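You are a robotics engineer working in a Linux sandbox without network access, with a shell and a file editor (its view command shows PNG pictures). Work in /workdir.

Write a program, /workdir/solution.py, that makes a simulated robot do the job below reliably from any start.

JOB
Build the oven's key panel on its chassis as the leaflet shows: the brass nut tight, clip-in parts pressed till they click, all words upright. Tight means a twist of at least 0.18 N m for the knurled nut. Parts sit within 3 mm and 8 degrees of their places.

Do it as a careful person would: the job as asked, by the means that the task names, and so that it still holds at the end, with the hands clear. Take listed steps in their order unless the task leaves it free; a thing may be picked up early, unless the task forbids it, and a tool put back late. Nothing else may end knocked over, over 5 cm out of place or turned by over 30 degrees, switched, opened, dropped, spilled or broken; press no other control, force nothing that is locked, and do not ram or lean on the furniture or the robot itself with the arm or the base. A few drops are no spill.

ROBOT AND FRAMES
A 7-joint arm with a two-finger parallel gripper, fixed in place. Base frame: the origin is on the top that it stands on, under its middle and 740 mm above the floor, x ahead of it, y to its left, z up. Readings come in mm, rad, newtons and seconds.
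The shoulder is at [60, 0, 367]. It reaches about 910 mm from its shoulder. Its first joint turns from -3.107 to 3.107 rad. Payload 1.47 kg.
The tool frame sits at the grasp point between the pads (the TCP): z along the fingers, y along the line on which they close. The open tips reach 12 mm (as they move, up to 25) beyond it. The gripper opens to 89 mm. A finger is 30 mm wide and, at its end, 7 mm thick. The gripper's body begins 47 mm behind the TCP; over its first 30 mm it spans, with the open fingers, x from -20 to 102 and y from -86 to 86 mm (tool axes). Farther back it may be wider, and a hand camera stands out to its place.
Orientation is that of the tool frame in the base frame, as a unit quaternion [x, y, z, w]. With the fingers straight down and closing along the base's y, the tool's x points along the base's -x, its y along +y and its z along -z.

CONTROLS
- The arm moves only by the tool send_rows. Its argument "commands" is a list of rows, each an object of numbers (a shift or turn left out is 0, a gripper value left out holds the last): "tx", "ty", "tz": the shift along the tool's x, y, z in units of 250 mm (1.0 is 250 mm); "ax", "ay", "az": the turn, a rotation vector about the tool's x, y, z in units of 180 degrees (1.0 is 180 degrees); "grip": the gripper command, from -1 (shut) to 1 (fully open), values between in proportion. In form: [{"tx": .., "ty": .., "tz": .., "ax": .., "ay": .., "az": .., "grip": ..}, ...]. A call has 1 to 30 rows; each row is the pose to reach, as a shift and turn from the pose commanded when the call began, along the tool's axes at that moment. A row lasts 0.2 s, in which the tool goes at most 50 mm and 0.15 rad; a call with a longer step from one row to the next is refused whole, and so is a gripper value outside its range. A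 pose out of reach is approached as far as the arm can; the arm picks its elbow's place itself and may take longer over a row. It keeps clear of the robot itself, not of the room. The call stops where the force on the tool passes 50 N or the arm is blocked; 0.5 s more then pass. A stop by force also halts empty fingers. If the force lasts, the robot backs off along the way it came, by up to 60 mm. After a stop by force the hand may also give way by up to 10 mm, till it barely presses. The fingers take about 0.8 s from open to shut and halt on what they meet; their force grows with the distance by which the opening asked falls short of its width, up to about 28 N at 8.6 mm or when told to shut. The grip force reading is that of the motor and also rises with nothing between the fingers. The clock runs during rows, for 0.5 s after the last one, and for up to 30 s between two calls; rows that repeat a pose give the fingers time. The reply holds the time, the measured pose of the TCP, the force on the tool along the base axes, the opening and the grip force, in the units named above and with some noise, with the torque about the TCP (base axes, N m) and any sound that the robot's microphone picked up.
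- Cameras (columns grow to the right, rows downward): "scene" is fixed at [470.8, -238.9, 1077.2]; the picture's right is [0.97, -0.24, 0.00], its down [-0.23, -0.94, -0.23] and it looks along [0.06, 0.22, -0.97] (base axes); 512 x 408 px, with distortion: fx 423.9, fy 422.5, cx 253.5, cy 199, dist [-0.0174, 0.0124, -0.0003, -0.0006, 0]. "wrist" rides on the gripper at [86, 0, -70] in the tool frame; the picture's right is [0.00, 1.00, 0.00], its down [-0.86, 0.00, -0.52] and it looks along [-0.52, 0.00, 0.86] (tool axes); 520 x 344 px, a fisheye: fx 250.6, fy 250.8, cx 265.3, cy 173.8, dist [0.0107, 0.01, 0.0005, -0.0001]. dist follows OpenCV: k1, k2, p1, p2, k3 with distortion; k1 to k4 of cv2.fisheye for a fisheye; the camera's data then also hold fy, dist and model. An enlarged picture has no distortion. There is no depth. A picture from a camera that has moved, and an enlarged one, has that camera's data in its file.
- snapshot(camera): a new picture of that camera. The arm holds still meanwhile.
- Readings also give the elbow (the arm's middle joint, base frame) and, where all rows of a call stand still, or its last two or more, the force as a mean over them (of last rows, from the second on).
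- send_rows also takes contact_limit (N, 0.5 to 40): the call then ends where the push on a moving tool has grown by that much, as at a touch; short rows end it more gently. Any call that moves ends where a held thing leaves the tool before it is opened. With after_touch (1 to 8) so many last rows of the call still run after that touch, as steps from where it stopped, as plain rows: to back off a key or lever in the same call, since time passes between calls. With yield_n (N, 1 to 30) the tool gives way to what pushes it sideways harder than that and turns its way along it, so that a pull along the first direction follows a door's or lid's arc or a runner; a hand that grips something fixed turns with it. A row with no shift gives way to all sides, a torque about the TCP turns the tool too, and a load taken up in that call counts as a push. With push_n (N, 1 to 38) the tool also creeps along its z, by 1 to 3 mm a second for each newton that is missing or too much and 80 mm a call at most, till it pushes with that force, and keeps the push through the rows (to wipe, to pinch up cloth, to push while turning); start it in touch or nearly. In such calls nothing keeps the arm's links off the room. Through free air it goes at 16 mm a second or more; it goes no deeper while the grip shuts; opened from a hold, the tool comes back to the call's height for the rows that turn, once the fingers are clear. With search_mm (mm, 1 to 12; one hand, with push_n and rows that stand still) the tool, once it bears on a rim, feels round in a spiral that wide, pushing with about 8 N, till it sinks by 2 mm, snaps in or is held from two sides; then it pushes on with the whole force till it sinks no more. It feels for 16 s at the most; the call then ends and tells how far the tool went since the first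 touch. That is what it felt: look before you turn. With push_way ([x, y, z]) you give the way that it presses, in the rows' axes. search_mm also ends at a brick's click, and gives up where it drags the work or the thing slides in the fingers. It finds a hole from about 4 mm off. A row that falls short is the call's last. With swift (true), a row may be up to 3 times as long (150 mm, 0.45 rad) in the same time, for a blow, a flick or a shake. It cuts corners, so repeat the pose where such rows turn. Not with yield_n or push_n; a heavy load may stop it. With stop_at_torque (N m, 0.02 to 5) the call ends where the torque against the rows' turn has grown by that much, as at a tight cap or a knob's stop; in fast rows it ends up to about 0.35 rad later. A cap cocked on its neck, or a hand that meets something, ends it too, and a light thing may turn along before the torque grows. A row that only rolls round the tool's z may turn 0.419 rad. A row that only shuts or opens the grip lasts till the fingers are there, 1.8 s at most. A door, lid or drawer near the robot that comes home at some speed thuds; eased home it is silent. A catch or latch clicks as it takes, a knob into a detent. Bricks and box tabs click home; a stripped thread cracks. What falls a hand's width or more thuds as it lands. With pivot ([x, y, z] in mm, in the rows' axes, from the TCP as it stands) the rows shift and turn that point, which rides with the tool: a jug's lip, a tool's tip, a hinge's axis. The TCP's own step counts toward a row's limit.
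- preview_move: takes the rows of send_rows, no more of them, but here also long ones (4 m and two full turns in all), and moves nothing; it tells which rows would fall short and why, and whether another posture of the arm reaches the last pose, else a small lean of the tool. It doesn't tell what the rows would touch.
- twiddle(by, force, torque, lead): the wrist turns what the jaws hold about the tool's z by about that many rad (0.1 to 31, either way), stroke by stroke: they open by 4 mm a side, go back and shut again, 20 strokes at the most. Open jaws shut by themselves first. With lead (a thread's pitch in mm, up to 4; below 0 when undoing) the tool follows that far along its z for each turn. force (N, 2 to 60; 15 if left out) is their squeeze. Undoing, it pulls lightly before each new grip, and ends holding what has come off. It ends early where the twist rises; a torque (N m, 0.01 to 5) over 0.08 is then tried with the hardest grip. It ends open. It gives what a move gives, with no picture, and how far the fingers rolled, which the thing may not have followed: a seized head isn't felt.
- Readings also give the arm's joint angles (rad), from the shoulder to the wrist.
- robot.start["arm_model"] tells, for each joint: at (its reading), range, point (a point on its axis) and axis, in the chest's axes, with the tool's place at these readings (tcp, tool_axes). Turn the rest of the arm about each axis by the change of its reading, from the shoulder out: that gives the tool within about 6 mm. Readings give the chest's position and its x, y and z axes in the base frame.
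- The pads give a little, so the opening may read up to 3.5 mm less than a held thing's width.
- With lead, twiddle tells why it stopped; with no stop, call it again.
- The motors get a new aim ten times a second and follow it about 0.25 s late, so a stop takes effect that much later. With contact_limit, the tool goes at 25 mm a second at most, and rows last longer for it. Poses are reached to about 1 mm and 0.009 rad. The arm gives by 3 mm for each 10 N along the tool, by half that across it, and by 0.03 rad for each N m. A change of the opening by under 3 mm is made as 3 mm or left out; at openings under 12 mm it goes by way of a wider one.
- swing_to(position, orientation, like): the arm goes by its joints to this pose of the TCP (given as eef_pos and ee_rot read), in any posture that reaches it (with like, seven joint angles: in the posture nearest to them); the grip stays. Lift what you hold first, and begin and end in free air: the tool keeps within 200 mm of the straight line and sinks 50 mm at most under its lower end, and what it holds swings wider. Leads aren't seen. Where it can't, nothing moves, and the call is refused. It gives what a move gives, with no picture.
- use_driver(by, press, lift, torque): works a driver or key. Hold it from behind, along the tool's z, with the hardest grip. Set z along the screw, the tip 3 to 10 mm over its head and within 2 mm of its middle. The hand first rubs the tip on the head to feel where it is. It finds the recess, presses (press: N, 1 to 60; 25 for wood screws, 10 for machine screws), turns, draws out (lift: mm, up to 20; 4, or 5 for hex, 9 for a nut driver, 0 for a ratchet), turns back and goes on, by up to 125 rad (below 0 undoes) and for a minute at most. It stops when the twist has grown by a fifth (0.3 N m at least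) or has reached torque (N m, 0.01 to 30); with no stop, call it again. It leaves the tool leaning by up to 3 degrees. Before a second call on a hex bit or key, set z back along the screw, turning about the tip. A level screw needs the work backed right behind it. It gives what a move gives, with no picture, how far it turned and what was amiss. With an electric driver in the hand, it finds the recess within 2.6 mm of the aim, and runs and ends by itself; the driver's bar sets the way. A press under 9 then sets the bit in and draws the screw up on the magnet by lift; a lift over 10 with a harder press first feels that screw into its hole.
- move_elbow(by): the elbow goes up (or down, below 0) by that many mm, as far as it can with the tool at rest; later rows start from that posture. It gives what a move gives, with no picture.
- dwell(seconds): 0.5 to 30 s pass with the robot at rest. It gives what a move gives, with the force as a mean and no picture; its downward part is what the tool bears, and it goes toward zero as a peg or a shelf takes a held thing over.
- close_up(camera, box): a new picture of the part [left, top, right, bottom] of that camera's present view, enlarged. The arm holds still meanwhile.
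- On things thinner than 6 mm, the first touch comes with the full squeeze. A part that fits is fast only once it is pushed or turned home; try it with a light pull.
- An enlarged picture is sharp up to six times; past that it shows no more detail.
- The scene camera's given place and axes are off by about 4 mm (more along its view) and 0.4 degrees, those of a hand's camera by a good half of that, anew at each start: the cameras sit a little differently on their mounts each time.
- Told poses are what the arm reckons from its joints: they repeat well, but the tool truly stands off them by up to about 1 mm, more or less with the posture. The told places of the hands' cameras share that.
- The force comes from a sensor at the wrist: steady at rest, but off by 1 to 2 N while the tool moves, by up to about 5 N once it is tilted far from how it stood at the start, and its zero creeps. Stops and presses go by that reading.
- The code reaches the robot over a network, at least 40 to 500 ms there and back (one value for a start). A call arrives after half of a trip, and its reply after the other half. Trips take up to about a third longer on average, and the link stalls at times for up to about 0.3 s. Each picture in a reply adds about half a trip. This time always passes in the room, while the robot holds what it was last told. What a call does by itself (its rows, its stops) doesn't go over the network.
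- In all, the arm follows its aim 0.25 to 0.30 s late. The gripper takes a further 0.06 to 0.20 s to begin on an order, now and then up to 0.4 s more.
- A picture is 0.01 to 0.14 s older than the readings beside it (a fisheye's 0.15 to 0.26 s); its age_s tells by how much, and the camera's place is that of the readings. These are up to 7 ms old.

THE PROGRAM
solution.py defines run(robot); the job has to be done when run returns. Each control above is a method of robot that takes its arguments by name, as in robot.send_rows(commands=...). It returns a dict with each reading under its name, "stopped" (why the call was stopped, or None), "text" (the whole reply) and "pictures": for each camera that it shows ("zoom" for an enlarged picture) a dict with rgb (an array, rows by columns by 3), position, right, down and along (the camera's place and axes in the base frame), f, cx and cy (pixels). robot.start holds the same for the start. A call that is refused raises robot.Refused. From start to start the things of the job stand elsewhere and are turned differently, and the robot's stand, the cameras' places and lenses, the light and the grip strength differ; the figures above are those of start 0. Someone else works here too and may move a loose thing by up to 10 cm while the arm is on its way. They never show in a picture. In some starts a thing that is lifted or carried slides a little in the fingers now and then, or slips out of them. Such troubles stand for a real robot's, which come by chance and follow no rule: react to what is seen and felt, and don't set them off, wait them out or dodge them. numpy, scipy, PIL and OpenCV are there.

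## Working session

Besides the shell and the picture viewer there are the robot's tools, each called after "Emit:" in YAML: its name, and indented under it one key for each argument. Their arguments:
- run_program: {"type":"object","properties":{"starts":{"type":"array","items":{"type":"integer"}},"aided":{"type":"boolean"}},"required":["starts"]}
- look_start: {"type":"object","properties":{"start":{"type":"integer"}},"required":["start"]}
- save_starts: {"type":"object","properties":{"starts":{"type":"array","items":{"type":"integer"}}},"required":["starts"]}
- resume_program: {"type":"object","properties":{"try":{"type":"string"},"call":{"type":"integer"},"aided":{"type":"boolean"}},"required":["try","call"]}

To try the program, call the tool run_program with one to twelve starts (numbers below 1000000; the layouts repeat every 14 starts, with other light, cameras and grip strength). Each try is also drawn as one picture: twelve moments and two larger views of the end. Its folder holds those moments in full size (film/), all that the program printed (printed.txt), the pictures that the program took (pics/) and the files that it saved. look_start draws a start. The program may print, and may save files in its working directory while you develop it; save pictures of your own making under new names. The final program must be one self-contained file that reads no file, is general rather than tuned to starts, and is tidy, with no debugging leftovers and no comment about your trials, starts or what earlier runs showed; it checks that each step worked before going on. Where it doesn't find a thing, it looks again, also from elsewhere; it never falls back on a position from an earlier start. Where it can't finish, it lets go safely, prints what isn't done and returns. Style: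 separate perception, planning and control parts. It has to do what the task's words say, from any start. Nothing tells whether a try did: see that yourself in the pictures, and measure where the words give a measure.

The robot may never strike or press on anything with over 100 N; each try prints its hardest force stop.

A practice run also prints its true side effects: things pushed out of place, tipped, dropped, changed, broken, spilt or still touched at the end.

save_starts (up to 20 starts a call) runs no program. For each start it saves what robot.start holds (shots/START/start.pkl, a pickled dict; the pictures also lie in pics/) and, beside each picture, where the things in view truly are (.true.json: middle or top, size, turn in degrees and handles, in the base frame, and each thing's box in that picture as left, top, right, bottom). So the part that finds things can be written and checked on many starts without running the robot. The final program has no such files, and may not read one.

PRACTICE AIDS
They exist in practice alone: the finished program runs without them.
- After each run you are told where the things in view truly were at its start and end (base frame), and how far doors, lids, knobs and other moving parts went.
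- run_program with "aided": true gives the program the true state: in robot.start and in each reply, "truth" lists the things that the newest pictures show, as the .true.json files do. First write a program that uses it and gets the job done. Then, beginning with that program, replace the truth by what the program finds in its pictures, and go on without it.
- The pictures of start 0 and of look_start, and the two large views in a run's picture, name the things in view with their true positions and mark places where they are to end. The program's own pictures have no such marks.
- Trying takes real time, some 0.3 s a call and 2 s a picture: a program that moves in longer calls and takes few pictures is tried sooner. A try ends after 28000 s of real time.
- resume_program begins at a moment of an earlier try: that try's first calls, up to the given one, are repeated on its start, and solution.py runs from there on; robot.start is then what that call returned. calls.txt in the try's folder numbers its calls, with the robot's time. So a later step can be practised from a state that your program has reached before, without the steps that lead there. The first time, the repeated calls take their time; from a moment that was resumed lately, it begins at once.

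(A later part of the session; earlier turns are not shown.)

```bash
cd /workdir; cat src/00_head.py src/10_geometry.py src/20_product.py
```

```text
"""Builds the microwave oven key panel on its chassis, in the order of the leaflet.

Lengths are in mm, angles in rad unless a name says otherwise, poses are 4x4 matrices.
The file has five parts: geometry, product data, perception, planning and control.
"""
import itertools
import re
from dataclasses import dataclass, field
from functools import cached_property, lru_cache

import cv2
import numpy as np
from scipy import ndimage
from scipy.optimize import least_squares, linear_sum_assignment
from scipy.spatial.transform import Rotation


# =============================================================================
# Geometry
# =============================================================================

UP = np.array([0.0, 0.0, 1.0])


def unit(v):
    v = np.asarray(v, float)
    return v / np.maximum(np.linalg.norm(v, axis=-1, keepdims=True), 1e-12)


def wrap(angle, period=2 * np.pi):
    return (angle + period / 2) % period - period / 2


def pose(position=(0, 0, 0), turn=(0, 0, 0)):
    """Pose from a position and a rotation vector."""
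    T = np.eye(4)
    T[:3, :3] = cv2.Rodrigues(np.array(turn, float))[0]
    T[:3, 3] = position
    return T


def flat_pose(x, y, z=0.0, yaw=0.0):
    return pose((x, y, z), (0, 0, yaw))


def inverse(T):
    out = np.eye(4)
    out[:3, :3] = T[:3, :3].T
    out[:3, 3] = -T[:3, :3].T @ T[:3, 3]
    return out


def apply(T, points):
    return np.asarray(points, float) @ T[:3, :3].T + T[:3, 3]


def shifted(T, by):
    out = T.copy()
    out[:3, 3] += by
    return out


def turn_of(T):
    return Rotation.from_matrix(T[:3, :3]).as_rotvec()


def yaw_of(T):
    return np.arctan2(T[1, 0], T[0, 0])


def heading(yaw):
    return np.array([np.cos(yaw), np.sin(yaw), 0.0])


def tool_pose(position, yaw, pitch=0.0, roll=0.0):
    """Fingers down with the camera side towards yaw; a positive pitch swings the tips that way."""
    return flat_pose(*position, yaw) @ pose(turn=(np.pi + roll, 0, 0)) @ pose(turn=(0, pitch, 0))


class Shape:
    """A thing as the camera sees it: short pieces of its edges, round walls, and solids that hide them."""

    def __init__(self):
        self.pieces, self.walls, self.blocks, self.posts = [], [], [], []

    def edge(self, a, b, face1, face2, bevel=0.0, weight=1.0, tone=0, step=4.0):
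        """A straight convex edge between two faces; tone is +1 for a light thing on a dark ground."""
        a, b = np.array(a, float), np.array(b, float)
        length = np.linalg.norm(b - a)
        count = max(1, int(round(length / step)))
        for share in (np.arange(count) + 0.5) / count:
            middle = (a + b) / 2 + (b - a) * (share - 0.5) * (1 - min(2.0 / length, 0.4))
            self.pieces.append(np.r_[middle, (b - a) / length, face1, face2, 0.4 * length / count, bevel, weight, tone])
        return self

    def rim(self, size, z, up, at=(0, 0), inward=False, **look):
        """The four edges of a rectangle at height z; up is +1 on a top face, -1 on a bottom face."""
        half, centre = np.array(size) / 2, np.r_[at, z]
        for axis, side in itertools.product((0, 1), (-1, 1)):
            out, along = np.eye(3)[axis] * side, np.eye(3)[1 - axis] * half[1 - axis]
            middle = centre + out * half[axis]
            self.edge(middle - along, middle + along, UP * up, -out if inward else out, **look)
        return self

    def block(self, size, z0, z1, at=(0, 0)):
        half = np.array(size) / 2
        self.blocks.append(np.r_[np.array(at) - half, z0, np.array(at) + half, z1])
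        return self

    def post(self, radius, z0, z1, at=(0, 0)):
        self.posts.append(np.r_[at, radius, z0, z1])
        return self

    def box(self, size, z0, z1, at=(0, 0), solid=True, **look):
        self.rim(size, z1, 1, at, **look).rim(size, z0, -1, at, **look)
        if z1 - z0 > 3.5:
            for sx, sy in itertools.product((-1, 1), (-1, 1)):
                corner = np.array(at) + np.array(size) * (sx, sy) / 2
                self.edge(np.r_[corner, z0], np.r_[corner, z1], (sx, 0, 0), (0, sy, 0), **look)
        return self.block(size, z0, z1, at) if solid else self

    def collar(self, outer, inner, z0, z1, at=(0, 0), **look):
        """A rectangular wall round an opening."""
        self.box(outer, z0, z1, at, solid=False, **look)
        self.rim(inner, z1, 1, at, True, **look).rim(inner, z0, -1, at, True, **look)
        for axis, side in itertools.product((0, 1), (-1, 1)):
            size, shift = list(outer), np.zeros(2)
            size[axis] = (outer[axis] - inner[axis]) / 2
            shift[axis] = side * (outer[axis] + inner[axis]) / 4
            self.block(size, z0, z1, np.array(at) + shift)
        return self

    def circle(self, radius, z, face1, face2, at=(0, 0), bevel=0.0, weight=1.0, tone=0, count=24):
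        """A round edge between two faces whose normals are given as (outward, upward)."""
        for angle in np.arange(count) * 2 * np.pi / count:
            out = heading(angle)
            faces = [unit(out * face[0] + UP * face[1]) for face in (face1, face2)]
            self.pieces.append(np.r_[np.r_[at, z] + out * radius, np.cross(UP, out), faces[0], faces[1],
                                     min(2.4 / count, 0.1) * radius, bevel, weight, tone])
        return self

    def turned(self, profile, at=(0, 0), **look):
        """A turned body; its profile of (radius, z) runs from the underside over the outside to the top."""
        profile = np.array(profile, float)
        steps = np.diff(profile, axis=0)
        faces = unit(np.c_[steps[:, 1], -steps[:, 0]])
        for (radius, z), face1, face2 in zip(profile[1:-1], faces[:-1], faces[1:]):
            if face1[0] * face2[1] - face1[1] * face2[0] > 0.05:
                self.circle(radius, z, face1, face2, at, **look)
        for (r0, z0), (r1, z1) in zip(profile[:-1], profile[1:]):
            if abs(r1 - r0) < 1e-6 and z1 - z0 > 2:
                self.post(r0, z0, z1, at)
                self.walls.append(np.r_[at, r0, z0, z1, look.get("weight", 1.0), look.get("tone", 0)])
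        return self

    @cached_property
    def bounds(self):
        """The lowest and the highest corner of the box round all solids."""
        boxes = np.array(self.blocks + [(x - r, y - r, z0, x + r, y + r, z1) for x, y, r, z0, z1 in self.posts])
        return boxes[:, :3].min(0), boxes[:, 3:].max(0)

    def gap(self, points):
        """The distance of each point from the nearest solid; below zero inside one."""
        outside = [np.maximum(block[:3] - points, points - block[3:]) for block in self.blocks]
        outside += [np.c_[np.hypot(*(points[:, :2] - (x, y)).T) - radius, np.maximum(z0 - points[:, 2], points[:, 2] - z1)]
                    for x, y, radius, z0, z1 in self.posts]
        return np.min([np.linalg.norm(np.maximum(out, 0), axis=1) + np.minimum(out.max(1), 0) for out in outside], axis=0)

    def skin(self, step):
        """Points all over the faces of the blocks."""
        points = []
        for block in self.blocks:
            lines = [np.linspace(low, high, int((high - low) / step) + 2) for low, high in zip(block[:3], block[3:])]
            filled = np.stack(np.meshgrid(*lines), -1).reshape(-1, 3)
            points.append(filled[((filled == block[:3]) | (filled == block[3:])).any(1)])
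        return np.concatenate(points)

    def hides(self, points, eye, margin=-0.15):
        """Which points a solid, grown by margin, hides from the eye."""
        ray = eye - points
        ray = np.where(np.abs(ray) < 1e-9, 1e-9, ray)

        def crosses(blocks):
            t0 = (blocks[None, :, :3] - margin - points[:, None]) / ray[:, None]
            t1 = (blocks[None, :, 3:] + margin - points[:, None]) / ray[:, None]
            enter, leave = np.minimum(t0, t1).max(2), np.maximum(t0, t1).min(2)
            return ((enter < leave) & (leave > 0) & (enter < 1)).any(1)

        hidden = np.zeros(len(points), bool)
        if not (self.blocks or self.posts) or not crosses(np.concatenate(self.bounds)[None]).any():
            return hidden
        if self.blocks:
            hidden |= crosses(np.array(self.blocks))
        for x, y, radius, z0, z1 in self.posts:
            t0, t1 = (z0 - margin - points[:, 2]) / ray[:, 2], (z1 + margin - points[:, 2]) / ray[:, 2]
            first, last = np.maximum(np.minimum(t0, t1), 0), np.minimum(np.maximum(t0, t1), 1)
            offset = points[:, :2] - (x, y)
            nearest = np.clip(-(offset * ray[:, :2]).sum(1) / (ray[:, :2] ** 2).sum(1), first, last)
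            hidden |= (first < last) & (np.linalg.norm(offset + ray[:, :2] * nearest[:, None], axis=1) < radius + margin)
        return hidden

    def seen_from(self, eye, cull=True):
        """The edge pieces as seen from the eye (in the shape's frame); hidden ones get no weight or are left out."""
        rows = list(self.pieces)
        for x, y, radius, z0, z1, weight, tone in self.walls:
            towards = np.arctan2(eye[1] - y, eye[0] - x)
            spread = np.arccos(min(radius / max(np.hypot(eye[0] - x, eye[1] - y), 1e-6), 1.0))
            count = max(1, int(round((z1 - z0) / 3)))
            for side, k in itertools.product((-1, 1), range(count)):
                out = heading(towards + side * spread)
                along = np.cross(UP, out)
                rows.append(np.r_[np.r_[x, y, z0 + (z1 - z0) * (k + 0.5) / count] + out * radius, UP, unit(out + along),
                                  unit(out - along), 0.4 * (z1 - z0) / count, 0.0, weight * (spread > 0.9), tone])
        rows = np.array(rows)
        points, tangent, face1, face2 = (rows[:, k:k + 3] for k in (0, 3, 6, 9))
        half, bevel, weight, tone = rows[:, 12:].T
        view = unit(eye - points)
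        facing = np.c_[(face1 * view).sum(1), (face2 * view).sum(1)]
        outline = facing.min(1) < 0.0
        out = unit(np.cross(tangent, view))
        out *= np.where(((face1 + face2) * out).sum(1) < 0, -1.0, 1.0)[:, None]
        weight = weight * np.where(outline, 1.0, np.where(facing.min(1) < 0.15, 0.5, 0.3))
        weight = weight * (facing.max(1) > 0.15) * (np.abs((tangent * view).sum(1)) < 0.93)
        weight = weight * ~self.hides(points, eye)
        points = points + bevel[:, None] * (np.where(outline[:, None], out, unit(face1 + face2)) - face1 - face2)
        edges = Edges(points, tangent * half[:, None], out, weight, tone * outline, outline)
        return edges.pick(weight > 0) if cull else edges


@dataclass
class Edges:
    points: np.ndarray
    span: np.ndarray
    out: np.ndarray
    weight: np.ndarray
    tone: np.ndarray
    outline: np.ndarray

    def pick(self, which):
        return Edges(*(values[which] for values in vars(self).values()))



# =============================================================================
# Product data: the parts, the chassis and the leaflet's steps
# =============================================================================
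# A part's frame has its origin in the middle of its underside and x the way its words read.
# The chassis' frame has its origin in the middle of the plate's top and y towards the display.

PLATE_HEIGHT, WOOD_SIZE = 24.0, (139.5, 278.5)
DISPLAY_Y, KEYS_Y, WELLS_Y, OPEN_Y = 101.7, 33.67, -81.34, -114.37
BEEPER_AT, SHAFT_AT = (-34.0, -14.36), (0.0, -40.35)
KEY_PITCH = (26.0, 14.5)
UP_FACE = (0, 1)
KEY_PLACES = [(i * KEY_PITCH[0], j * KEY_PITCH[1]) for j in (1, -1) for i in (-1, 0, 1)]


@dataclass(eq=False)
class Body:
    """What parts of one build have in common."""
    size: tuple
    shape: Shape
    entry: float         # how far above home it first meets its guides
    tips: float          # height of the finger tips over its underside while it is fitted
    round: bool = False
    deck: float = None   # height of the face that has its outline, if that is not its top

    def __post_init__(self):
        self.deck = self.deck or self.size[2]
        self.solid = Shape().post(self.size[0] / 2, 0, self.size[2]) if self.round else self.shape

    def outline(self, grow=0.0, z=0.0, step=3.0):
        """Points round the body's footprint."""
        a, b = self.size[0] / 2 + grow, self.size[1] / 2 + grow
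        if self.round:
            angles = np.linspace(0, 2 * np.pi, int(2 * np.pi * a / step) + 4, endpoint=False)
            return np.c_[a * np.cos(angles), a * np.sin(angles), 0 * angles + z]
        xs, ys = np.linspace(-a, a, int(2 * a / step) + 2), np.linspace(-b, b, int(2 * b / step) + 2)
        return np.array([(x, y, z) for x in xs for y in (-b, b)] + [(x, y, z) for x in (-a, a) for y in ys[1:-1]])

    def corners(self, grow=0.0):
        a, b = self.size[0] / 2 + grow, self.size[1] / 2 + grow
        return np.array(list(itertools.product((-a, a), (-b, b), (0, self.size[2]))))


@dataclass(eq=False)
class Part:
    name: str
    body: Body
    colour: tuple              # red, green and blue, with the table's grey as one
    seat: tuple                # its origin on the chassis when it is home
    mark: np.ndarray = None    # what is printed on its top
    worded: bool = False
    clips: bool = True
    turn: float = 0.0          # heading of the hand on the chassis while a round part is fitted


MARK_SCALE = 4    # pixels of a mark to the mm


def stroke_mark(size, strokes, width, light=True):
    """A printed sign, drawn from strokes; rows run with y."""
    fine = 8 * MARK_SCALE
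    image = np.zeros((size[1] * fine, size[0] * fine), np.uint8)
    lines = [np.round((np.array(stroke) + np.array(size) / 2) * fine).astype(np.int32) for stroke in strokes]
    cv2.polylines(image, lines, False, 255, int(width * fine))
    return cv2.resize(image, None, fx=1 / 8, fy=1 / 8, interpolation=cv2.INTER_AREA) * np.float32(1 if light else -1)


LETTERS = {
    "S": [[(1, .8), (.75, 1), (.25, 1), (0, .78), (.2, .56), (.8, .44), (1, .22), (.75, 0), (.25, 0), (0, .2)]],
    "T": [[(0, 1), (1, 1)], [(.5, 1), (.5, 0)]],
    "O": [[(0, .3), (0, .7), (.28, 1), (.72, 1), (1, .7), (1, .3), (.72, 0), (.28, 0), (0, .3)]],
    "P": [[(0, 0), (0, 1), (.75, 1), (1, .8), (1, .6), (.75, .4), (0, .4)]],
    "A": [[(0, 0), (.5, 1), (1, 0)], [(.15, .3), (.85, .3)]],
    "R": [[(0, 0), (0, 1), (.7, 1), (.92, .82), (.92, .62), (.7, .45), (0, .45)], [(.55, .45), (1, 0)]],
    "E": [[(1, 0), (0, 0), (0, 1), (1, 1)], [(0, .5), (.9, .5)]],
    "N": [[(0, 0), (0, 1), (1, 0), (1, 1)]],
}


def word_mark(word, spans, height):
    width = 0.19 * height
    strokes = [(left + width / 2, (width - height) / 2) + np.array(stroke) * (right - left - width, height - width)
               for letter, (left, right) in zip(word, spans) for stroke in LETTERS[letter]]
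    return stroke_mark((int(spans[-1][1]) * 2 + 2, 10), strokes, width)


def cap_marks():
    """The signs on the six small caps, in the order of the key card."""
    around, along = np.linspace(0, 2 * np.pi, 25), np.linspace(-5.7, 5.7, 25)
    circle = np.c_[np.cos(around), np.sin(around)]
    signs = [([[4.2 * circle[k], -4.2 * circle[k]] for k in (2, 6, 10)], True),
             ([np.c_[along, y - 0.7 * np.sin(along * 1.15)] for y in (-2.8, 0, 2.8)], True),
             ([[(-2.7, 4.2), (2.7, 4.2), (-2.7, -4.2), (2.7, -4.2), (-2.7, 4.2)]], False),
             ([[(-3.5, 0), (3.5, 0)]], False),
             ([radius * circle for radius in (4.4, 1.8, 1.0, 0.3)], True),
             ([[(-3.5, 0), (3.5, 0)], [(0, -3.5), (0, 3.5)]], True)]
    return [stroke_mark((15, 10), strokes, 1.1, light) for strokes, light in signs]


def washer_shape(radius, bore, height, chamfer):
    shape = Shape().turned([(bore + 1, 0), (radius - chamfer, 0), (radius, chamfer), (radius, height - chamfer),
                            (radius - chamfer, height), (bore + 1, height), (bore, height - 1), (bore, 1), (bore + 1, 0)])
    shape.posts.pop()
    return shape


def peg_shape(radius, height, foot, head, **look):
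    return Shape().turned([(0, 0), (radius - foot, 0), (radius, foot), (radius, height - head),
                           (radius - head, height), (0, height)], **look)


def spring_shape():
    shape = Shape().turned([(0, 0), (5.4, 0), (5.4, 13.5), (0, 13.5)], count=16)
    return shape.circle(4.2, 13.5, UP_FACE, (-1, 0), count=16)


def key_shape(size):
    return Shape().box(size[:2], 0, size[2], bevel=0.5)


def display_board_shape():
    shape = Shape().box((66, 28), 6.9, 8.5, bevel=0.3)
    return shape.box((49.5, 18.8), 8.5, 16.4, bevel=0.3).box((50, 18), 0, 6.9, bevel=0.3)


def switch_board_shape():
    shape = Shape().box((72, 47), 6.9, 8.5, bevel=0.3).box((40, 18), 0, 6.9, bevel=0.3)
    for at in KEY_PLACES:
        shape.rim((10, 10), 12, 1, at, bevel=0.4, step=5).block((10, 10), 8.5, 12, at)
    return shape


def frame_shape():
    shape = Shape().box((88, 58), 0, 18, bevel=0.5)
    for at in KEY_PLACES:
        shape.rim((20.8, 14.8), 18, 1, at, inward=True, bevel=0.3, step=5)
    return shape


def cover_shape():
    return Shape().box((84, 44), 0, 20, bevel=0.4).rim((56.5, 24.4), 20, 1, inward=True, weight=2.0)


def chassis_shape():
    shape = Shape().box((95, 264), -11, 0.4, bevel=1.0, step=9, weight=0.3).block(WOOD_SIZE, -PLATE_HEIGHT, -11)
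    shape.collar((56.7, 24.7), (50.5, 18.5), 0.6, 5.8, (0, DISPLAY_Y), tone=1, bevel=0.75)
    shape.collar((46.7, 24.7), (40.5, 18.5), 0.6, 5.8, (0, KEYS_Y), tone=1, bevel=0.75)
    for side in (-1, 1):
        for x, y, length in ((37.2, DISPLAY_Y, 37.2), (39.2, KEYS_Y, 51.2), (23.2, OPEN_Y, 19.3)):
            shape.box((3, length), 0.6, 5.8, (side * x, y), tone=1, bevel=1.06)
        for y in (-90, 90):
            shape.block((22, 25), -11, 2, (side * 58.6, y))
        shape.collar((38.65, 22.65), (32.5, 16.55), 0.6, 6.9, (side * 25, WELLS_Y), bevel=0.75)
        shape.turned([(0, 0.4), (3.05, 0.4), (3.05, 9.7), (1.85, 10.9), (0, 10.9)], (side * 12.5, OPEN_Y), tone=1, count=12)
    shape.turned([(7.22, 0.6), (9.45, 0.6), (10.35, 1.5), (10.35, 4), (9.45, 4.9), (8.12, 4.9), (7.22, 4), (7.22, 1.8), (8, 0.6)],
                 BEEPER_AT, tone=1)
    shape.turned([(0, 0.4), (5, 0.4), (5, 18), (3.4, 19.6), (3, 19.6), (3, 27.2), (1.8, 28.4), (0, 28.4)], SHAFT_AT,
                 count=16, weight=0.5)
    return shape


def leaflet_shape():
    """A leaning sheet's frame has its origin in the middle of its foot and y up the sheet."""
    shape = Shape().rim((421, 298), 0, 1, (0, 149), step=12).block((421, 298), -100, 0, (0, 149))
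    for x, y0 in ((-202, 8), (-101, 95), (1, 8), (103, 95), (204, 8)):
        shape.edge((x, y0, 0), (x, 270, 0), UP, (1, 0, 0), step=15, weight=0.5)
    return shape.rim((34, 67), 0, 1, (104, 46), step=6)


def card_shape():
    shape = Shape().rim((201, 201), 0, 1, (0, 100), step=12).block((201, 201), -100, 0, (0, 100))
    return shape.rim((178, 160), 0, 1, (0, 88), step=10).rim((164, 76), 0, 1, (0, 99), step=10, weight=0.5)


CHASSIS = chassis_shape()
SHEET_LEAN = pose(turn=(np.radians(60), 0, 0))
# Each sheet's shape, and where it may stand: a middle in the chassis' frame, a distance and an angle.
SHEETS = [(leaflet_shape(), (0, 230), 110, 16), (card_shape(), (380, 230), 170, 50)]
ROBOT_STAND = Shape().block((400, 346), 68, 102, (-59, 43)).block((320, 230), 0, 70, (-50, 10)).post(72, 100, 440, (60, 0))


def leaflet_steps():
    """The parts in the order in which the leaflet has them fitted."""
    gold, green, slate = (1.05, 0.78, 0.24), (0.30, 0.68, 0.38), (0.46, 0.50, 0.58)
    beeper = Body((14, 14, 13), peg_shape(7, 13.3, 0.8, 0.6).circle(1.4, 13.3, UP_FACE, UP_FACE, count=8, weight=3),
                  5, 6.5, round=True)
    switch_board = Body((72, 47, 12), switch_board_shape(), 6, 2.5, deck=8.5)
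    display_board = Body((66, 28, 16.4), display_board_shape(), 6, 2.5, deck=8.5)
    ring = Body((46, 46, 7.6), washer_shape(23.1, 5.35, 7.6, 0.85), 23, 1.8, round=True)
    spring = Body((11, 11, 14), spring_shape(), 11, 7, round=True)
    nut = Body((25.5, 25.5, 9), washer_shape(12.65, 5.26, 9.2, 0.8), 16, 2.0, round=True)
    frame = Body((88, 58, 18), frame_shape(), 12, 6)
    cover = Body((84, 44, 20), cover_shape(), 14, 9)
    cap = Body((20, 14, 16), key_shape((20, 14, 16)), 6, 10)
    key = Body((32, 16, 17), key_shape((32, 16, 17)), 7, 9.5)
    bar = Body((56, 26, 18), key_shape((56, 26, 18)), 14, 9)
    knob = Body((36, 36, 21), peg_shape(18.1, 21.3, 0.8, 0.1), 11, 7, round=True)
    caps = {"blue": (0.38, 0.70, 1.08), "orange": (1.33, 0.74, 0.27), "yellow": (1.36, 1.16, 0.33),
            "white": (1.33, 1.33, 1.28), "purple": (0.78, 0.52, 0.93), "black": (0.27, 0.27, 0.27)}
    colon = stroke_mark((4, 14), [[(0, y - 0.1), (0, y + 0.1)] for y in (1.2, -4.45)], 2.0)
    start = word_mark("START", [(-12.5, -8), (-7.6, -3.1), (-3.2, 1.8), (2.6, 7.4), (7.8, 12.3)], 5.4)
    stop = word_mark("STOP", [(-12.4, -7), (-6.4, -1), (-0.7, 5.8), (6.7, 12)], 6.4)
    opens = word_mark("OPEN", [(-14.8, -7.4), (-6.1, -0.1), (1.1, 7.1), (8.3, 14.7)], 7.4)
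    return [
        Part("beeper", beeper, gold, (*BEEPER_AT, 0)),
        Part("switch board", switch_board, green, (0, KEYS_Y, 0)),
        Part("display board", display_board, green, (0, DISPLAY_Y, 0), colon, worded=True),
        Part("scale ring", ring, (1.3, 1.3, 1.3), (*SHAFT_AT, 0), clips=False, turn=np.radians(-75)),
        Part("left spring", spring, (0.7, 0.7, 0.7), (-12.5, OPEN_Y, 0), clips=False),
        Part("right spring", spring, (0.7, 0.7, 0.7), (12.5, OPEN_Y, 0), clips=False),
        Part("knurled nut", nut, gold, (*SHAFT_AT, 7.6), clips=False),
        Part("key frame", frame, slate, (0, KEYS_Y, 0)),
        Part("display cover", cover, slate, (0, DISPLAY_Y, 0)),
        *[Part(f"{name} cap", cap, colour, (x, KEYS_Y + y, 12), mark)
          for (name, colour), (x, y), mark in zip(caps.items(), KEY_PLACES, cap_marks())],
        Part("START key", key, (0.36, 0.88, 0.45), (25, WELLS_Y, 0), start, worded=True),
        Part("STOP key", key, (1.12, 0.33, 0.30), (-25, WELLS_Y, 0), stop, worded=True),
        Part("OPEN key", bar, slate, (0, OPEN_Y, 0), opens, worded=True),
        Part("timer knob", knob, (0.3, 0.3, 0.3), (*SHAFT_AT, 18)),
    ]


# The hand, in the tool frame.

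FULL_OPENING = 89.0
RELEASE = 4.5    # how much the jaws open to let a fitted part go


def tip_reach(opening):
    """How far the finger tips stand beyond the TCP; the fingers swing on links as they shut."""
    return np.sqrt(55.0 ** 2 - (opening / 2 - 9.0) ** 2) - 30.0


def finger_shape(opening):
    shape, tip = Shape(), tip_reach(opening)
    for side, (width, thickness, back, front) in itertools.product((-1, 1), ((30, 7, 38, 0), (18, 13, 38, 10))):
        shape.block((width, thickness), tip - back, tip - front, (0, side * (opening + thickness) / 2))
    return shape


def palm_shape(opening):
    """The fingers' links, the gripper's body and the camera on its stalk."""
    shape, tip = Shape(), tip_reach(opening)
    for side, (thickness, back, front) in itertools.product((-1, 1), ((22, 50, 38), (35, 62, 50))):
        shape.block((34, thickness), tip - back, tip - front, (0, side * (opening + thickness) / 2))
    shape.block((34, 106 + 0.76 * opening), -95, tip - 62).block((40, 112), -77, -47).block((60, 116), -105, -77)
    shape.block((76, 116), -200, -105).block((38, 48), -138, -85, (-39, 0))
    return shape.block((40, 30), -98, -57, (90, 0)).block((50, 14), -130, -85, (55, 0))
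```

```bash
cd /workdir; cat src/30_view.py src/32_fit.py src/34_find.py src/36_track.py
```

```text
# =============================================================================
# Perception: pictures and the fitting of shapes to them
# =============================================================================

class View:
    """A picture with its camera's pose in the base frame."""

    def __init__(self, picture, correction=np.eye(4)):
        self.rgb = np.asarray(picture["rgb"], np.float32)
        self.told = np.eye(4)
        self.told[:3, :3] = Rotation.from_matrix(np.c_[picture["right"], picture["down"], picture["along"]]).as_matrix()
        self.told[:3, 3] = picture["position"]
        self.pose = self.told @ correction
        self.focal = np.array([picture["f"], picture.get("fy", picture["f"])], float)
        self.centre = np.array([picture["cx"], picture["cy"]], float)
        self.model, self.dist = picture.get("model"), picture.get("dist")
        self.size = np.array(self.rgb.shape[1::-1])
        self.shade = np.sqrt(self.rgb + 12.0)
        self.grain_cache = {}

    def grain(self, blur):
        """Where the picture has edges and how they run: (cos, sin) of twice the normal's angle, spread by blur."""
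        if blur not in self.grain_cache:
            soft = cv2.GaussianBlur(self.shade, (0, 0), 0.8)
            dx, dy = (cv2.Sobel(soft, cv2.CV_32F, order, 1 - order, scale=0.125) for order in (1, 0))
            grain = np.dstack([(dx * dx - dy * dy).sum(2), 2 * (dx * dy).sum(2)])
            power = np.linalg.norm(grain, axis=2, keepdims=True)
            grain *= np.sqrt(power) / (power + 0.01) / (np.sqrt(power) + 0.25)
            self.grain_cache[blur] = cv2.GaussianBlur(grain, (0, 0), blur) * max(1.0, 0.6 * blur)
        return self.grain_cache[blur]

    def pixels(self, points):
        """Pixels of points given in the camera's frame."""
        xy, depth = points[..., :2], points[..., 2:]
        if self.model == "fisheye":
            radius = np.maximum(np.linalg.norm(xy, axis=-1, keepdims=True), 1e-9)
            angle = np.arctan2(radius, depth)
            xy = xy / radius * angle * (1 + sum(k * angle ** (2 * i + 2) for i, k in enumerate(self.dist)))
        else:
            xy = xy / np.maximum(depth, 1e-3)
            if self.model == "radial":
                square = np.minimum((xy ** 2).sum(-1, keepdims=True), 1.0)
                xy = xy * (1 + self.dist[0] * square + self.dist[1] * square ** 2)
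        return xy * self.focal + self.centre

    def project(self, points):
        return self.pixels(apply(inverse(self.pose), points))

    def shows(self, pixels, border=4):
        return ((pixels > border) & (pixels < self.size - 1 - border)).all(-1)

    def sample(self, pixels, image=None):
        image = self.rgb if image is None else image
        grid = np.asarray(pixels, np.float32).reshape(-1, pixels.shape[-2], 2)
        values = cv2.remap(image, grid, None, cv2.INTER_LINEAR, borderMode=cv2.BORDER_REPLICATE)
        return values.reshape(pixels.shape[:-1] + image.shape[2:])

    def flat(self, plane, xs, ys, image=None):
        """The picture as it falls on the plane z = 0 of a pose, with a row for each y, and where it has pixels."""
        x, y = np.meshgrid(xs, ys)
        pixels = self.project(apply(plane, np.dstack([x, y, 0 * x])))
        return self.sample(pixels, image), self.shows(pixels, 1)

    def edge_pixels(self, edges, in_camera):
        """Middles, half spans and outward normals of edge pieces in the picture."""
        middle = self.pixels(apply(in_camera, edges.points))
        span = self.pixels(apply(in_camera, edges.points + edges.span)) - middle
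        normal = unit(span[:, ::-1] * (1, -1))
        outward = self.pixels(apply(in_camera, edges.points + 0.3 * edges.out)) - middle
        return middle, span, normal * np.where((normal * outward).sum(1) < 0, -1.0, 1.0)[:, None]


class Matches:
    """For each edge piece, the few steps in colour that the picture shows across it."""

    def __init__(self, view, edges, in_camera, reach):
        self.view, self.edges = view, edges
        self.middle, span, self.normal = view.edge_pixels(edges, in_camera)
        across = np.arange(-np.ceil(reach) - 3, np.ceil(reach) + 3.1, 0.5)
        grid = (self.middle[:, None, None] + np.linspace(-1, 1, 7)[None, :, None, None] * span[:, None, None]
                + across[None, None, :, None] * self.normal[:, None, None])
        slope = ndimage.gaussian_filter1d(view.sample(grid, view.shade).mean(1), 1.8, axis=1, order=1) * 2
        strength = np.linalg.norm(slope, axis=2)
        strength *= slope.sum(2) * edges.tone[:, None] <= 0
        before, here, after = strength[:, :-2], strength[:, 1:-1], strength[:, 2:]
        peak = (here > before) & (here >= after) & (np.abs(across[1:-1]) <= reach)
        place = across[1:-1] + 0.25 * (after - before) / np.maximum(2 * here - before - after, 1e-6)
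        best = np.argsort(-here * peak, axis=1)[:, :3]
        self.offset = np.take_along_axis(place, best, 1)
        self.strength = np.take_along_axis(here * peak, best, 1)

    def misses(self, in_camera, points=None):
        """How far each piece lies from where it was sought, along its normal, in pixels."""
        points = self.edges.points if points is None else points
        return ((self.view.pixels(apply(in_camera, points)) - self.middle) * self.normal).sum(1)


@dataclass
class Fit:
    pose: np.ndarray
    score: float     # share of the edges in sight that the picture bears out
    seen: float      # share of the edges facing the camera that are in sight


def edges_in_sight(shape, T, view, covers=(), margin=1.0):
    """The edges of a shape at pose T that the view shows, and their share; covers are (shape, pose) pairs."""
    edges = shape.seen_from(apply(inverse(T), view.pose[:3, 3]))
    points = apply(T, edges.points)
    keep = view.shows(view.project(points))
    for cover, place in covers:
        back = inverse(place)
        keep &= ~cover.hides(apply(back, points), apply(back, view.pose[:3, 3]), margin)
    return edges.pick(keep), edges.weight[keep].sum() / max(edges.weight.sum(), 1e-9)


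def solve_edges(sights, place, slack, rounds):
    """Gauss-Newton on values that place(values, index) turns into a shape's pose in each camera.

    sights(values) gives (view, edges) pairs, slack is the prior's deviation for each value, and
    rounds lists (reach, spread) in pixels. Returns the values and the share of edges that agree.
    """
    slack = np.array(slack, float)
    values, score = np.zeros(len(slack)), 0.0
    for reach, spread in rounds:
        found = [(index, Matches(view, edges, place(values, index), reach))
                 for index, (view, edges) in enumerate(sights(values)) if len(edges.points) > 5]
        if not found:
            return values, 0.0
        misses = lambda v: np.concatenate([matches.misses(place(v, index)) for index, matches in found])
        start = misses(values)
        slopes = np.stack([(misses(values + step) - start) * 1e3 for step in np.diag(slack) * 1e-3], 1)
        offset = np.concatenate([matches.offset for _, matches in found])
        strength = np.concatenate([matches.strength for _, matches in found])
        weight = np.concatenate([matches.edges.weight for _, matches in found])
        clear = strength ** 2 / (strength ** 2 + 0.15 ** 2)
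        change, rows = np.zeros(len(slack)), np.arange(len(start))
        for _ in range(6):
            close = 1 / (1 + ((offset - (start + slopes @ change)[:, None]) / spread) ** 2) ** 2
            best = np.argmax(np.sqrt(strength) * clear * close, axis=1)
            trust = weight * (clear * close)[rows, best]
            normal = slopes.T @ (slopes * trust[:, None]) + np.eye(len(slack))
            change = np.linalg.solve(normal, slopes.T @ (trust * (offset[rows, best] - start)) - values / slack)
        values, score = values + change * slack, trust.sum() / weight.sum()
    return values, score


def refine(shape, views, guess, slack, covers=(), rounds=((8, 4), (5, 2), (3, 1.5))):
    """Fit a shape's pose; slack is how far it may shift along and turn about its own axes."""
    at = lambda values: guess @ pose(values[:3], values[3:])
    cameras = [inverse(view.pose) for view in views]
    values, score = solve_edges(lambda v: [(view, edges_in_sight(shape, at(v), view, covers)[0]) for view in views],
                                lambda v, index: cameras[index] @ at(v), slack, rounds)
    return Fit(at(values), score, max(edges_in_sight(shape, at(values), view, covers)[1] for view in views))


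def search(shape, view, guesses, shifts, blur, covers=(), count=1):
    """The best few of the guessed poses, each tried at all the shifts (base frame); blur is in pixels."""
    camera, scores = inverse(view.pose), np.zeros((len(guesses), len(shifts)))
    offsets = (shifts @ camera[:3, :3].T).astype(np.float32)
    for index, guess in enumerate(guesses):
        edges, _ = edges_in_sight(shape, guess, view, covers)
        if len(edges.points) > 5:
            edges = edges.pick(np.unique(np.linspace(0, len(edges.points) - 1, 90).astype(int)))
            x, y = view.edge_pixels(edges, camera @ guess)[2].T
            pixels = view.pixels(apply(camera @ guess, edges.points).astype(np.float32) + offsets[:, None])
            grain = view.sample(pixels, view.grain(blur))
            agreement = np.maximum(grain[..., 0] * (x * x - y * y) + grain[..., 1] * 2 * x * y, 0)
            scores[index] = agreement @ edges.weight / edges.weight.sum()
    best = []
    while len(best) < count and (not best or scores.max() > 0):
        i, j = np.unravel_index(np.argmax(scores), scores.shape)
        best.append(shifted(guesses[i], shifts[j]))
        scores[:, np.linalg.norm(shifts - shifts[j], axis=1) < 4] = 0
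    return best


def grid(reach, step, axes=((1, 0, 0), (0, 1, 0))):
    """Shifts that fill a disc in the plane of two axes."""
    line = np.arange(-np.floor(reach / step), np.floor(reach / step) + 1) * step
    flat = np.array(list(itertools.product(line, line)))
    return flat[np.linalg.norm(flat, axis=1) <= reach] @ np.array(axes, float)


def calibrate(shape, views, guess):
    """Where the hand camera truly sits and where the chassis is, from views taken at several headings."""
    slack = [3, 3, 3, 0.006, 0.006, 0.006, 10, 10, 0.02, 0.002, 0.002, 0.05] + [0.2, 0.2, 0.2] * len(views)
    mount = lambda v: pose(v[:3], v[3:6])
    at = lambda v: guess @ pose(v[6:9], v[9:12])
    camera = lambda v, index: shifted(views[index].told @ mount(v), v[12 + 3 * index:15 + 3 * index])

    def sights(values):
        for index, view in enumerate(views):
            view.pose = camera(values, index)
            yield view, edges_in_sight(shape, at(values), view)[0]

    values, score = solve_edges(sights, lambda v, index: inverse(camera(v, index)) @ at(v), slack,
                                ((22, 14), (16, 8), (10, 4), (5, 2), (3, 1.5)))
    return mount(values), Fit(at(values), score, 1.0)


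ON_TABLE = (4, 4, 0.5, 0.002, 0.002, 0.08)


def find_chassis(shape, view):
    """The chassis in a wide view, found by its dark plate between two strips of wood."""
    xs, ys = np.arange(250, 800, 3.0), np.arange(-520, 480, 3.0)
    flat, shown = view.flat(flat_pose(0, 0, 13), xs, ys)
    warmth = (flat[..., 0] - flat[..., 2]) / (flat.sum(2) + 60) * shown
    x, y = np.meshgrid(*[np.arange(-53, 54) * 3.0] * 2)
    best = []
    for yaw in np.radians(np.arange(-90, 90, 5)):
        across, along = np.abs(x * np.cos(yaw) + y * np.sin(yaw)), np.abs(y * np.cos(yaw) - x * np.sin(yaw))
        strips = (across > 50) & (across < 69) & (along < 138)
        others = (across < 85) & (along < 152) & ~strips
        match = cv2.filter2D(warmth, -1, strips / strips.sum() - others / others.sum())
        row, column = np.unravel_index(np.argmax(match), match.shape)
        best.append((match[row, column], xs[column], ys[row], yaw))
    _, x, y, yaw = max(best)
    fits = []
    for flip in (0, np.pi):
        guesses = [flat_pose(x, y, PLATE_HEIGHT, yaw + flip + turn) for turn in np.radians(np.arange(-6, 7, 1.5))]
        for guess in search(shape, view, guesses, grid(80, 2.0), 1.0, count=4):
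            fits.append(refine(shape, [view], guess, ON_TABLE, rounds=((3, 2), (2, 1))))
    best = max(fits, key=lambda fit: fit.score * fit.seen)
    return Fit(flat_pose(*best.pose[:2, 3], PLATE_HEIGHT, yaw_of(best.pose)), best.score, best.seen)


def find_sheet(sheet, view, chassis, covers):
    """The leaflet or the key card, which lean back on the table behind the chassis."""
    shape, middle, reach, angle = sheet
    x, y, _ = apply(chassis, (*middle, 0))
    turns = yaw_of(chassis) + np.radians(np.arange(-angle, angle + 1, 3))
    rough = search(shape, view, [flat_pose(x, y, 0, turn) @ SHEET_LEAN for turn in turns], grid(reach, 6), 2.5, covers, 6)
    fits = []
    for guess in rough:
        guesses = [flat_pose(*guess[:3, 3], yaw_of(guess) + turn) @ SHEET_LEAN for turn in np.radians(np.arange(-3, 4))]
        guess = search(shape, view, guesses, grid(10, 2), 1.0, covers)[0]
        fits.append(refine(shape, [view], guess, (3, 2, 2, 0.02, 0.02, 0.01), covers, ((3, 2), (2, 1.5))))
    return max(fits, key=lambda fit: fit.score * min(2 * fit.seen, 1))


def silhouette(view, shape, place, grow=0.0):
    """The pixels that a shape's blocks cover."""
    mask = np.zeros(view.rgb.shape[:2], np.uint8)
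    camera = inverse(view.pose) @ place
    for block in shape.blocks + [(x - r, y - r, z0, x + r, y + r, z1) for x, y, r, z0, z1 in shape.posts]:
        sides = [np.linspace(block[k] - grow, block[k + 3] + grow, 7) for k in range(3)]
        points = apply(camera, list(itertools.product(*sides)))
        points = points[points[:, 2] > 0.2 * np.linalg.norm(points, axis=1)]
        if len(points) > 2:
            cv2.fillConvexPoly(mask, cv2.convexHull(view.pixels(points).astype(np.int32)), 1)
    return mask


def table_colour(view, chassis):
    """The table's colour beside the chassis."""
    flat, shown = view.flat(chassis @ pose((0, 0, -PLATE_HEIGHT)), np.arange(85, 300, 3.0), np.arange(-130, 130, 3.0))
    return np.median(flat[shown], axis=0)


def colour_miss(part, view, place, table):
    """How far the colour of a part's top is from its own, given that light and glare vary."""
    pixels = view.project(apply(place, part.body.outline(-1.9, part.body.deck, 1.5)))
    pixels = pixels[view.shows(pixels)]
    if len(pixels) < 6:
        return 1.0
    seen = np.median(view.sample(pixels), axis=0) / table
    gain, glare = (values.reshape(-1, 1) for values in np.meshgrid(np.geomspace(0.35, 2.6, 30), np.linspace(0, 2, 41)))
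    miss = np.minimum(np.hypot(gain * part.colour, glare), 250 / table) - seen
    return float(np.min(2.5 * np.linalg.norm(miss, axis=1) / (seen.mean() + 0.5)
                        + 0.25 * np.log(gain[:, 0]) ** 2 + 0.18 * glare[:, 0]))


def mark_match(part, view, place):
    """How well a part's print matches the picture as it is posed, and turned by half a turn."""
    rows, columns = part.mark.shape
    xs, ys = ((np.arange(count + 8) - (count + 7) / 2) / MARK_SCALE for count in (columns, rows))
    flat = view.flat(place @ pose((0, 0, part.body.size[2])), xs, ys)[0].mean(2)
    flat -= cv2.GaussianBlur(flat, (0, 0), 3 * MARK_SCALE)
    mark = cv2.GaussianBlur(part.mark, (0, 0), 0.3 * MARK_SCALE)
    mark -= cv2.GaussianBlur(mark, (0, 0), 3 * MARK_SCALE)
    return [float(cv2.matchTemplate(np.ascontiguousarray(image), mark, cv2.TM_CCOEFF_NORMED).max())
            for image in (flat, flat[::-1, ::-1])]


@dataclass
class Sighting:
    part: Part
    pose: np.ndarray
    quality: float    # about 0.7 for a good sight of the right part, under 0.35 for a wrong one
    legible: bool     # its print, if it has one, was read


def judge(part, view, fit, table):
    """Whether a fitted shape is this part, with its pose turned the way its print reads."""
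    quality = fit.score * min(1.0, fit.seen / 0.8) - 0.6 * max(colour_miss(part, view, fit.pose, table) - 0.12, 0)
    if part.mark is None:
        return Sighting(part, fit.pose, quality, True)
    upright, turned = mark_match(part, view, fit.pose)
    place = fit.pose if upright >= turned or not part.worded else fit.pose @ flat_pose(0, 0, 0, np.pi)
    legible = max(upright, turned) > 0.6 and (abs(upright - turned) > 0.15 or not part.worded)
    return Sighting(part, place, quality + 0.3 * (min(max(upright, turned), 0.7) - 0.6), legible)


def disc(radius):
    return cv2.getStructuringElement(cv2.MORPH_ELLIPSE, (2 * radius + 1,) * 2)


def things_on_table(view, xs, ys, table, covers):
    """A map of what stands out from the table, less the known things and the floor beyond its edge."""
    plane = flat_pose(0, 0, 8)
    known = sum(silhouette(view, shape, place, 1.0) for shape, place in covers).astype(np.float32)
    flat, shown = view.flat(plane, xs, ys, cv2.GaussianBlur(view.rgb, (0, 0), 1.0))
    known = (view.flat(plane, xs, ys, known)[0] > 0) | ~shown
    sharp = np.linalg.norm(view.flat(plane, xs, ys, view.grain(0.5))[0], axis=2)
    light = (flat / table).mean(2)
    tint = np.linalg.norm(flat / table - light[..., None], axis=2) / (light + 0.1)
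    bare = (tint < 0.12) & (light > 0.55) & (sharp < 0.25) & ~known
    coarse = cv2.morphologyEx((bare | known)[::3, ::3].astype(np.uint8), cv2.MORPH_CLOSE, disc(15))
    within = cv2.resize(coarse, None, fx=3, fy=3, interpolation=cv2.INTER_NEAREST)[:len(ys), :len(xs)] > 0
    things = cv2.morphologyEx((within & ~bare & ~known).astype(np.uint8), cv2.MORPH_CLOSE, disc(2))
    labels, _ = ndimage.label(cv2.morphologyEx((ndimage.binary_fill_holes(things) & ~known).astype(np.uint8), cv2.MORPH_OPEN, disc(2)))
    along_border = np.bincount(labels[shown & ~ndimage.binary_erosion(shown)], minlength=labels.max() + 1)
    return (labels > 0) & (along_border[labels] < 150)


def find_parts(view, parts, table, covers, region):
    """All that the view shows of these parts, standing on the table within a region (x0, y0, x1, y1)."""
    xs, ys = np.arange(region[0], region[2], 1.0), np.arange(region[1], region[3], 1.0)
    things = things_on_table(view, xs, ys, table, covers).astype(np.uint8)
    sightings = []
    for body in sorted({part.body for part in parts}, key=lambda body: -body.size[0] * body.size[1]):
        room = cv2.distanceTransform(things, cv2.DIST_L2, 5) > 0.3 * body.size[1]
        labels, count = ndimage.label(room)
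        step = 1 if body.size[0] < 15 else 2
        turns = [0.0] if body.round else np.arange(0, np.pi, min(5.0 / body.size[0], 0.2))
        for label in range(1, count + 1):
            rows, columns = np.nonzero(labels[::step, ::step] == label)
            if not 0 < len(rows) < 8000:
                continue
            spots = np.c_[xs[::step][columns], ys[::step][rows], 0 * rows]
            middle = spots.mean(0)
            guesses = [flat_pose(*middle, turn) for turn in turns]
            for guess in search(body.shape, view, guesses, spots - middle, step, covers, 2 + len(rows) * step ** 2 // 500):
                fit = refine(body.shape, [view], guess, ON_TABLE, covers, ((4, 2), (3, 1.5), (2, 1)))
                seen = [judge(part, view, fit, table) for part in parts if part.body is body]
                sightings += [sighting for sighting in seen if sighting.quality > 0.25]
                if max(sighting.quality for sighting in seen) > (0.52 if body.size[0] > 30 else 0.65):
                    outline = apply(fit.pose, body.outline(-1.0))[:, :2] - region[:2]
                    cv2.fillConvexPoly(things, cv2.convexHull(outline.astype(np.int32)), 0)
    return sightings


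def overlap(one, other):
    """Whether two sightings claim the same piece of table."""
    def reaches_into(a, b):
        local = apply(inverse(b.pose) @ a.pose, np.r_[a.part.body.outline(-3.0), [(0, 0, 0)]])[:, :2]
        half = np.array(b.part.body.size[:2]) / 2
        return (np.linalg.norm(local, axis=1) < half[0] if b.part.body.round else (np.abs(local) < half).all(1)).any()
    return reaches_into(one, other) or reaches_into(other, one)


def assign(sightings, parts):
    """One sighting for each part, the surest first; a small thing inside a large one is part of that."""
    rank = lambda sighting: sighting.quality + 0.1 * np.log(sighting.part.body.size[0] / 20) + 0.1 * sighting.legible
    chosen = {}
    for sighting in sorted(sightings, key=rank, reverse=True):
        if sighting.part in parts and sighting.part not in chosen and not any(overlap(sighting, other) for other in chosen.values()):
            chosen[sighting.part] = sighting
    return chosen


def pixels_per_mm(view, point):
    return view.focal[0] / max(apply(inverse(view.pose), point)[2], 1.0)


def track(shape, view, guess, reach, turns, slack, covers, axes=((1, 0, 0), (0, 1, 0))):
    """Fit a shape that lies within reach of a guess, in the plane of two axes and with one of a few turns."""
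    scale = pixels_per_mm(view, guess[:3, 3])
    step = max(reach / 9, 1.5 / scale)
    guesses = [guess @ pose(turn=turn) for turn in turns]
    rounds = ((max(4, 1.2 * step * scale), 3), (4, 2), (3, 1.5))
    fits = [refine(shape, [view], start, slack, covers, rounds)
            for start in search(shape, view, guesses, grid(reach, step, axes), round(0.7 * step * scale), covers, 2)]
    return max(fits, key=lambda fit: fit.score)


def sight_on_table(part, view, guess, table, covers):
    """A closer sight of a part that is thought to stand at the guessed pose."""
    turns = [(0, 0, 0)] if part.body.round else [(0, 0, turn) for turn in np.radians(np.arange(-9, 10, 3))]
    fit = track(part.body.shape, view, guess, 8, turns, (2, 2, 0.2, 0.002, 0.002, 0.05), covers)
    fit.pose = flat_pose(*fit.pose[:2, 3], 0, yaw_of(fit.pose))
    return judge(part, view, fit, table)


@dataclass
class Scene:
    """What is known of the bench."""
    chassis: np.ndarray
    table: np.ndarray                              # its colour
    fixtures: list                                 # (shape, pose) of what is never moved
    loose: dict = field(default_factory=dict)      # poses of the parts on the table
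    fitted: dict = field(default_factory=dict)     # poses of the parts on the chassis

    def things(self, but=None):
        parts = {**self.loose, **self.fitted}
        return ([(CHASSIS, self.chassis)] + self.fixtures
                + [(part.body.solid, place) for part, place in parts.items() if part is not but])

    def seat(self, part):
        return self.chassis @ flat_pose(*part.seat, part.turn)
```

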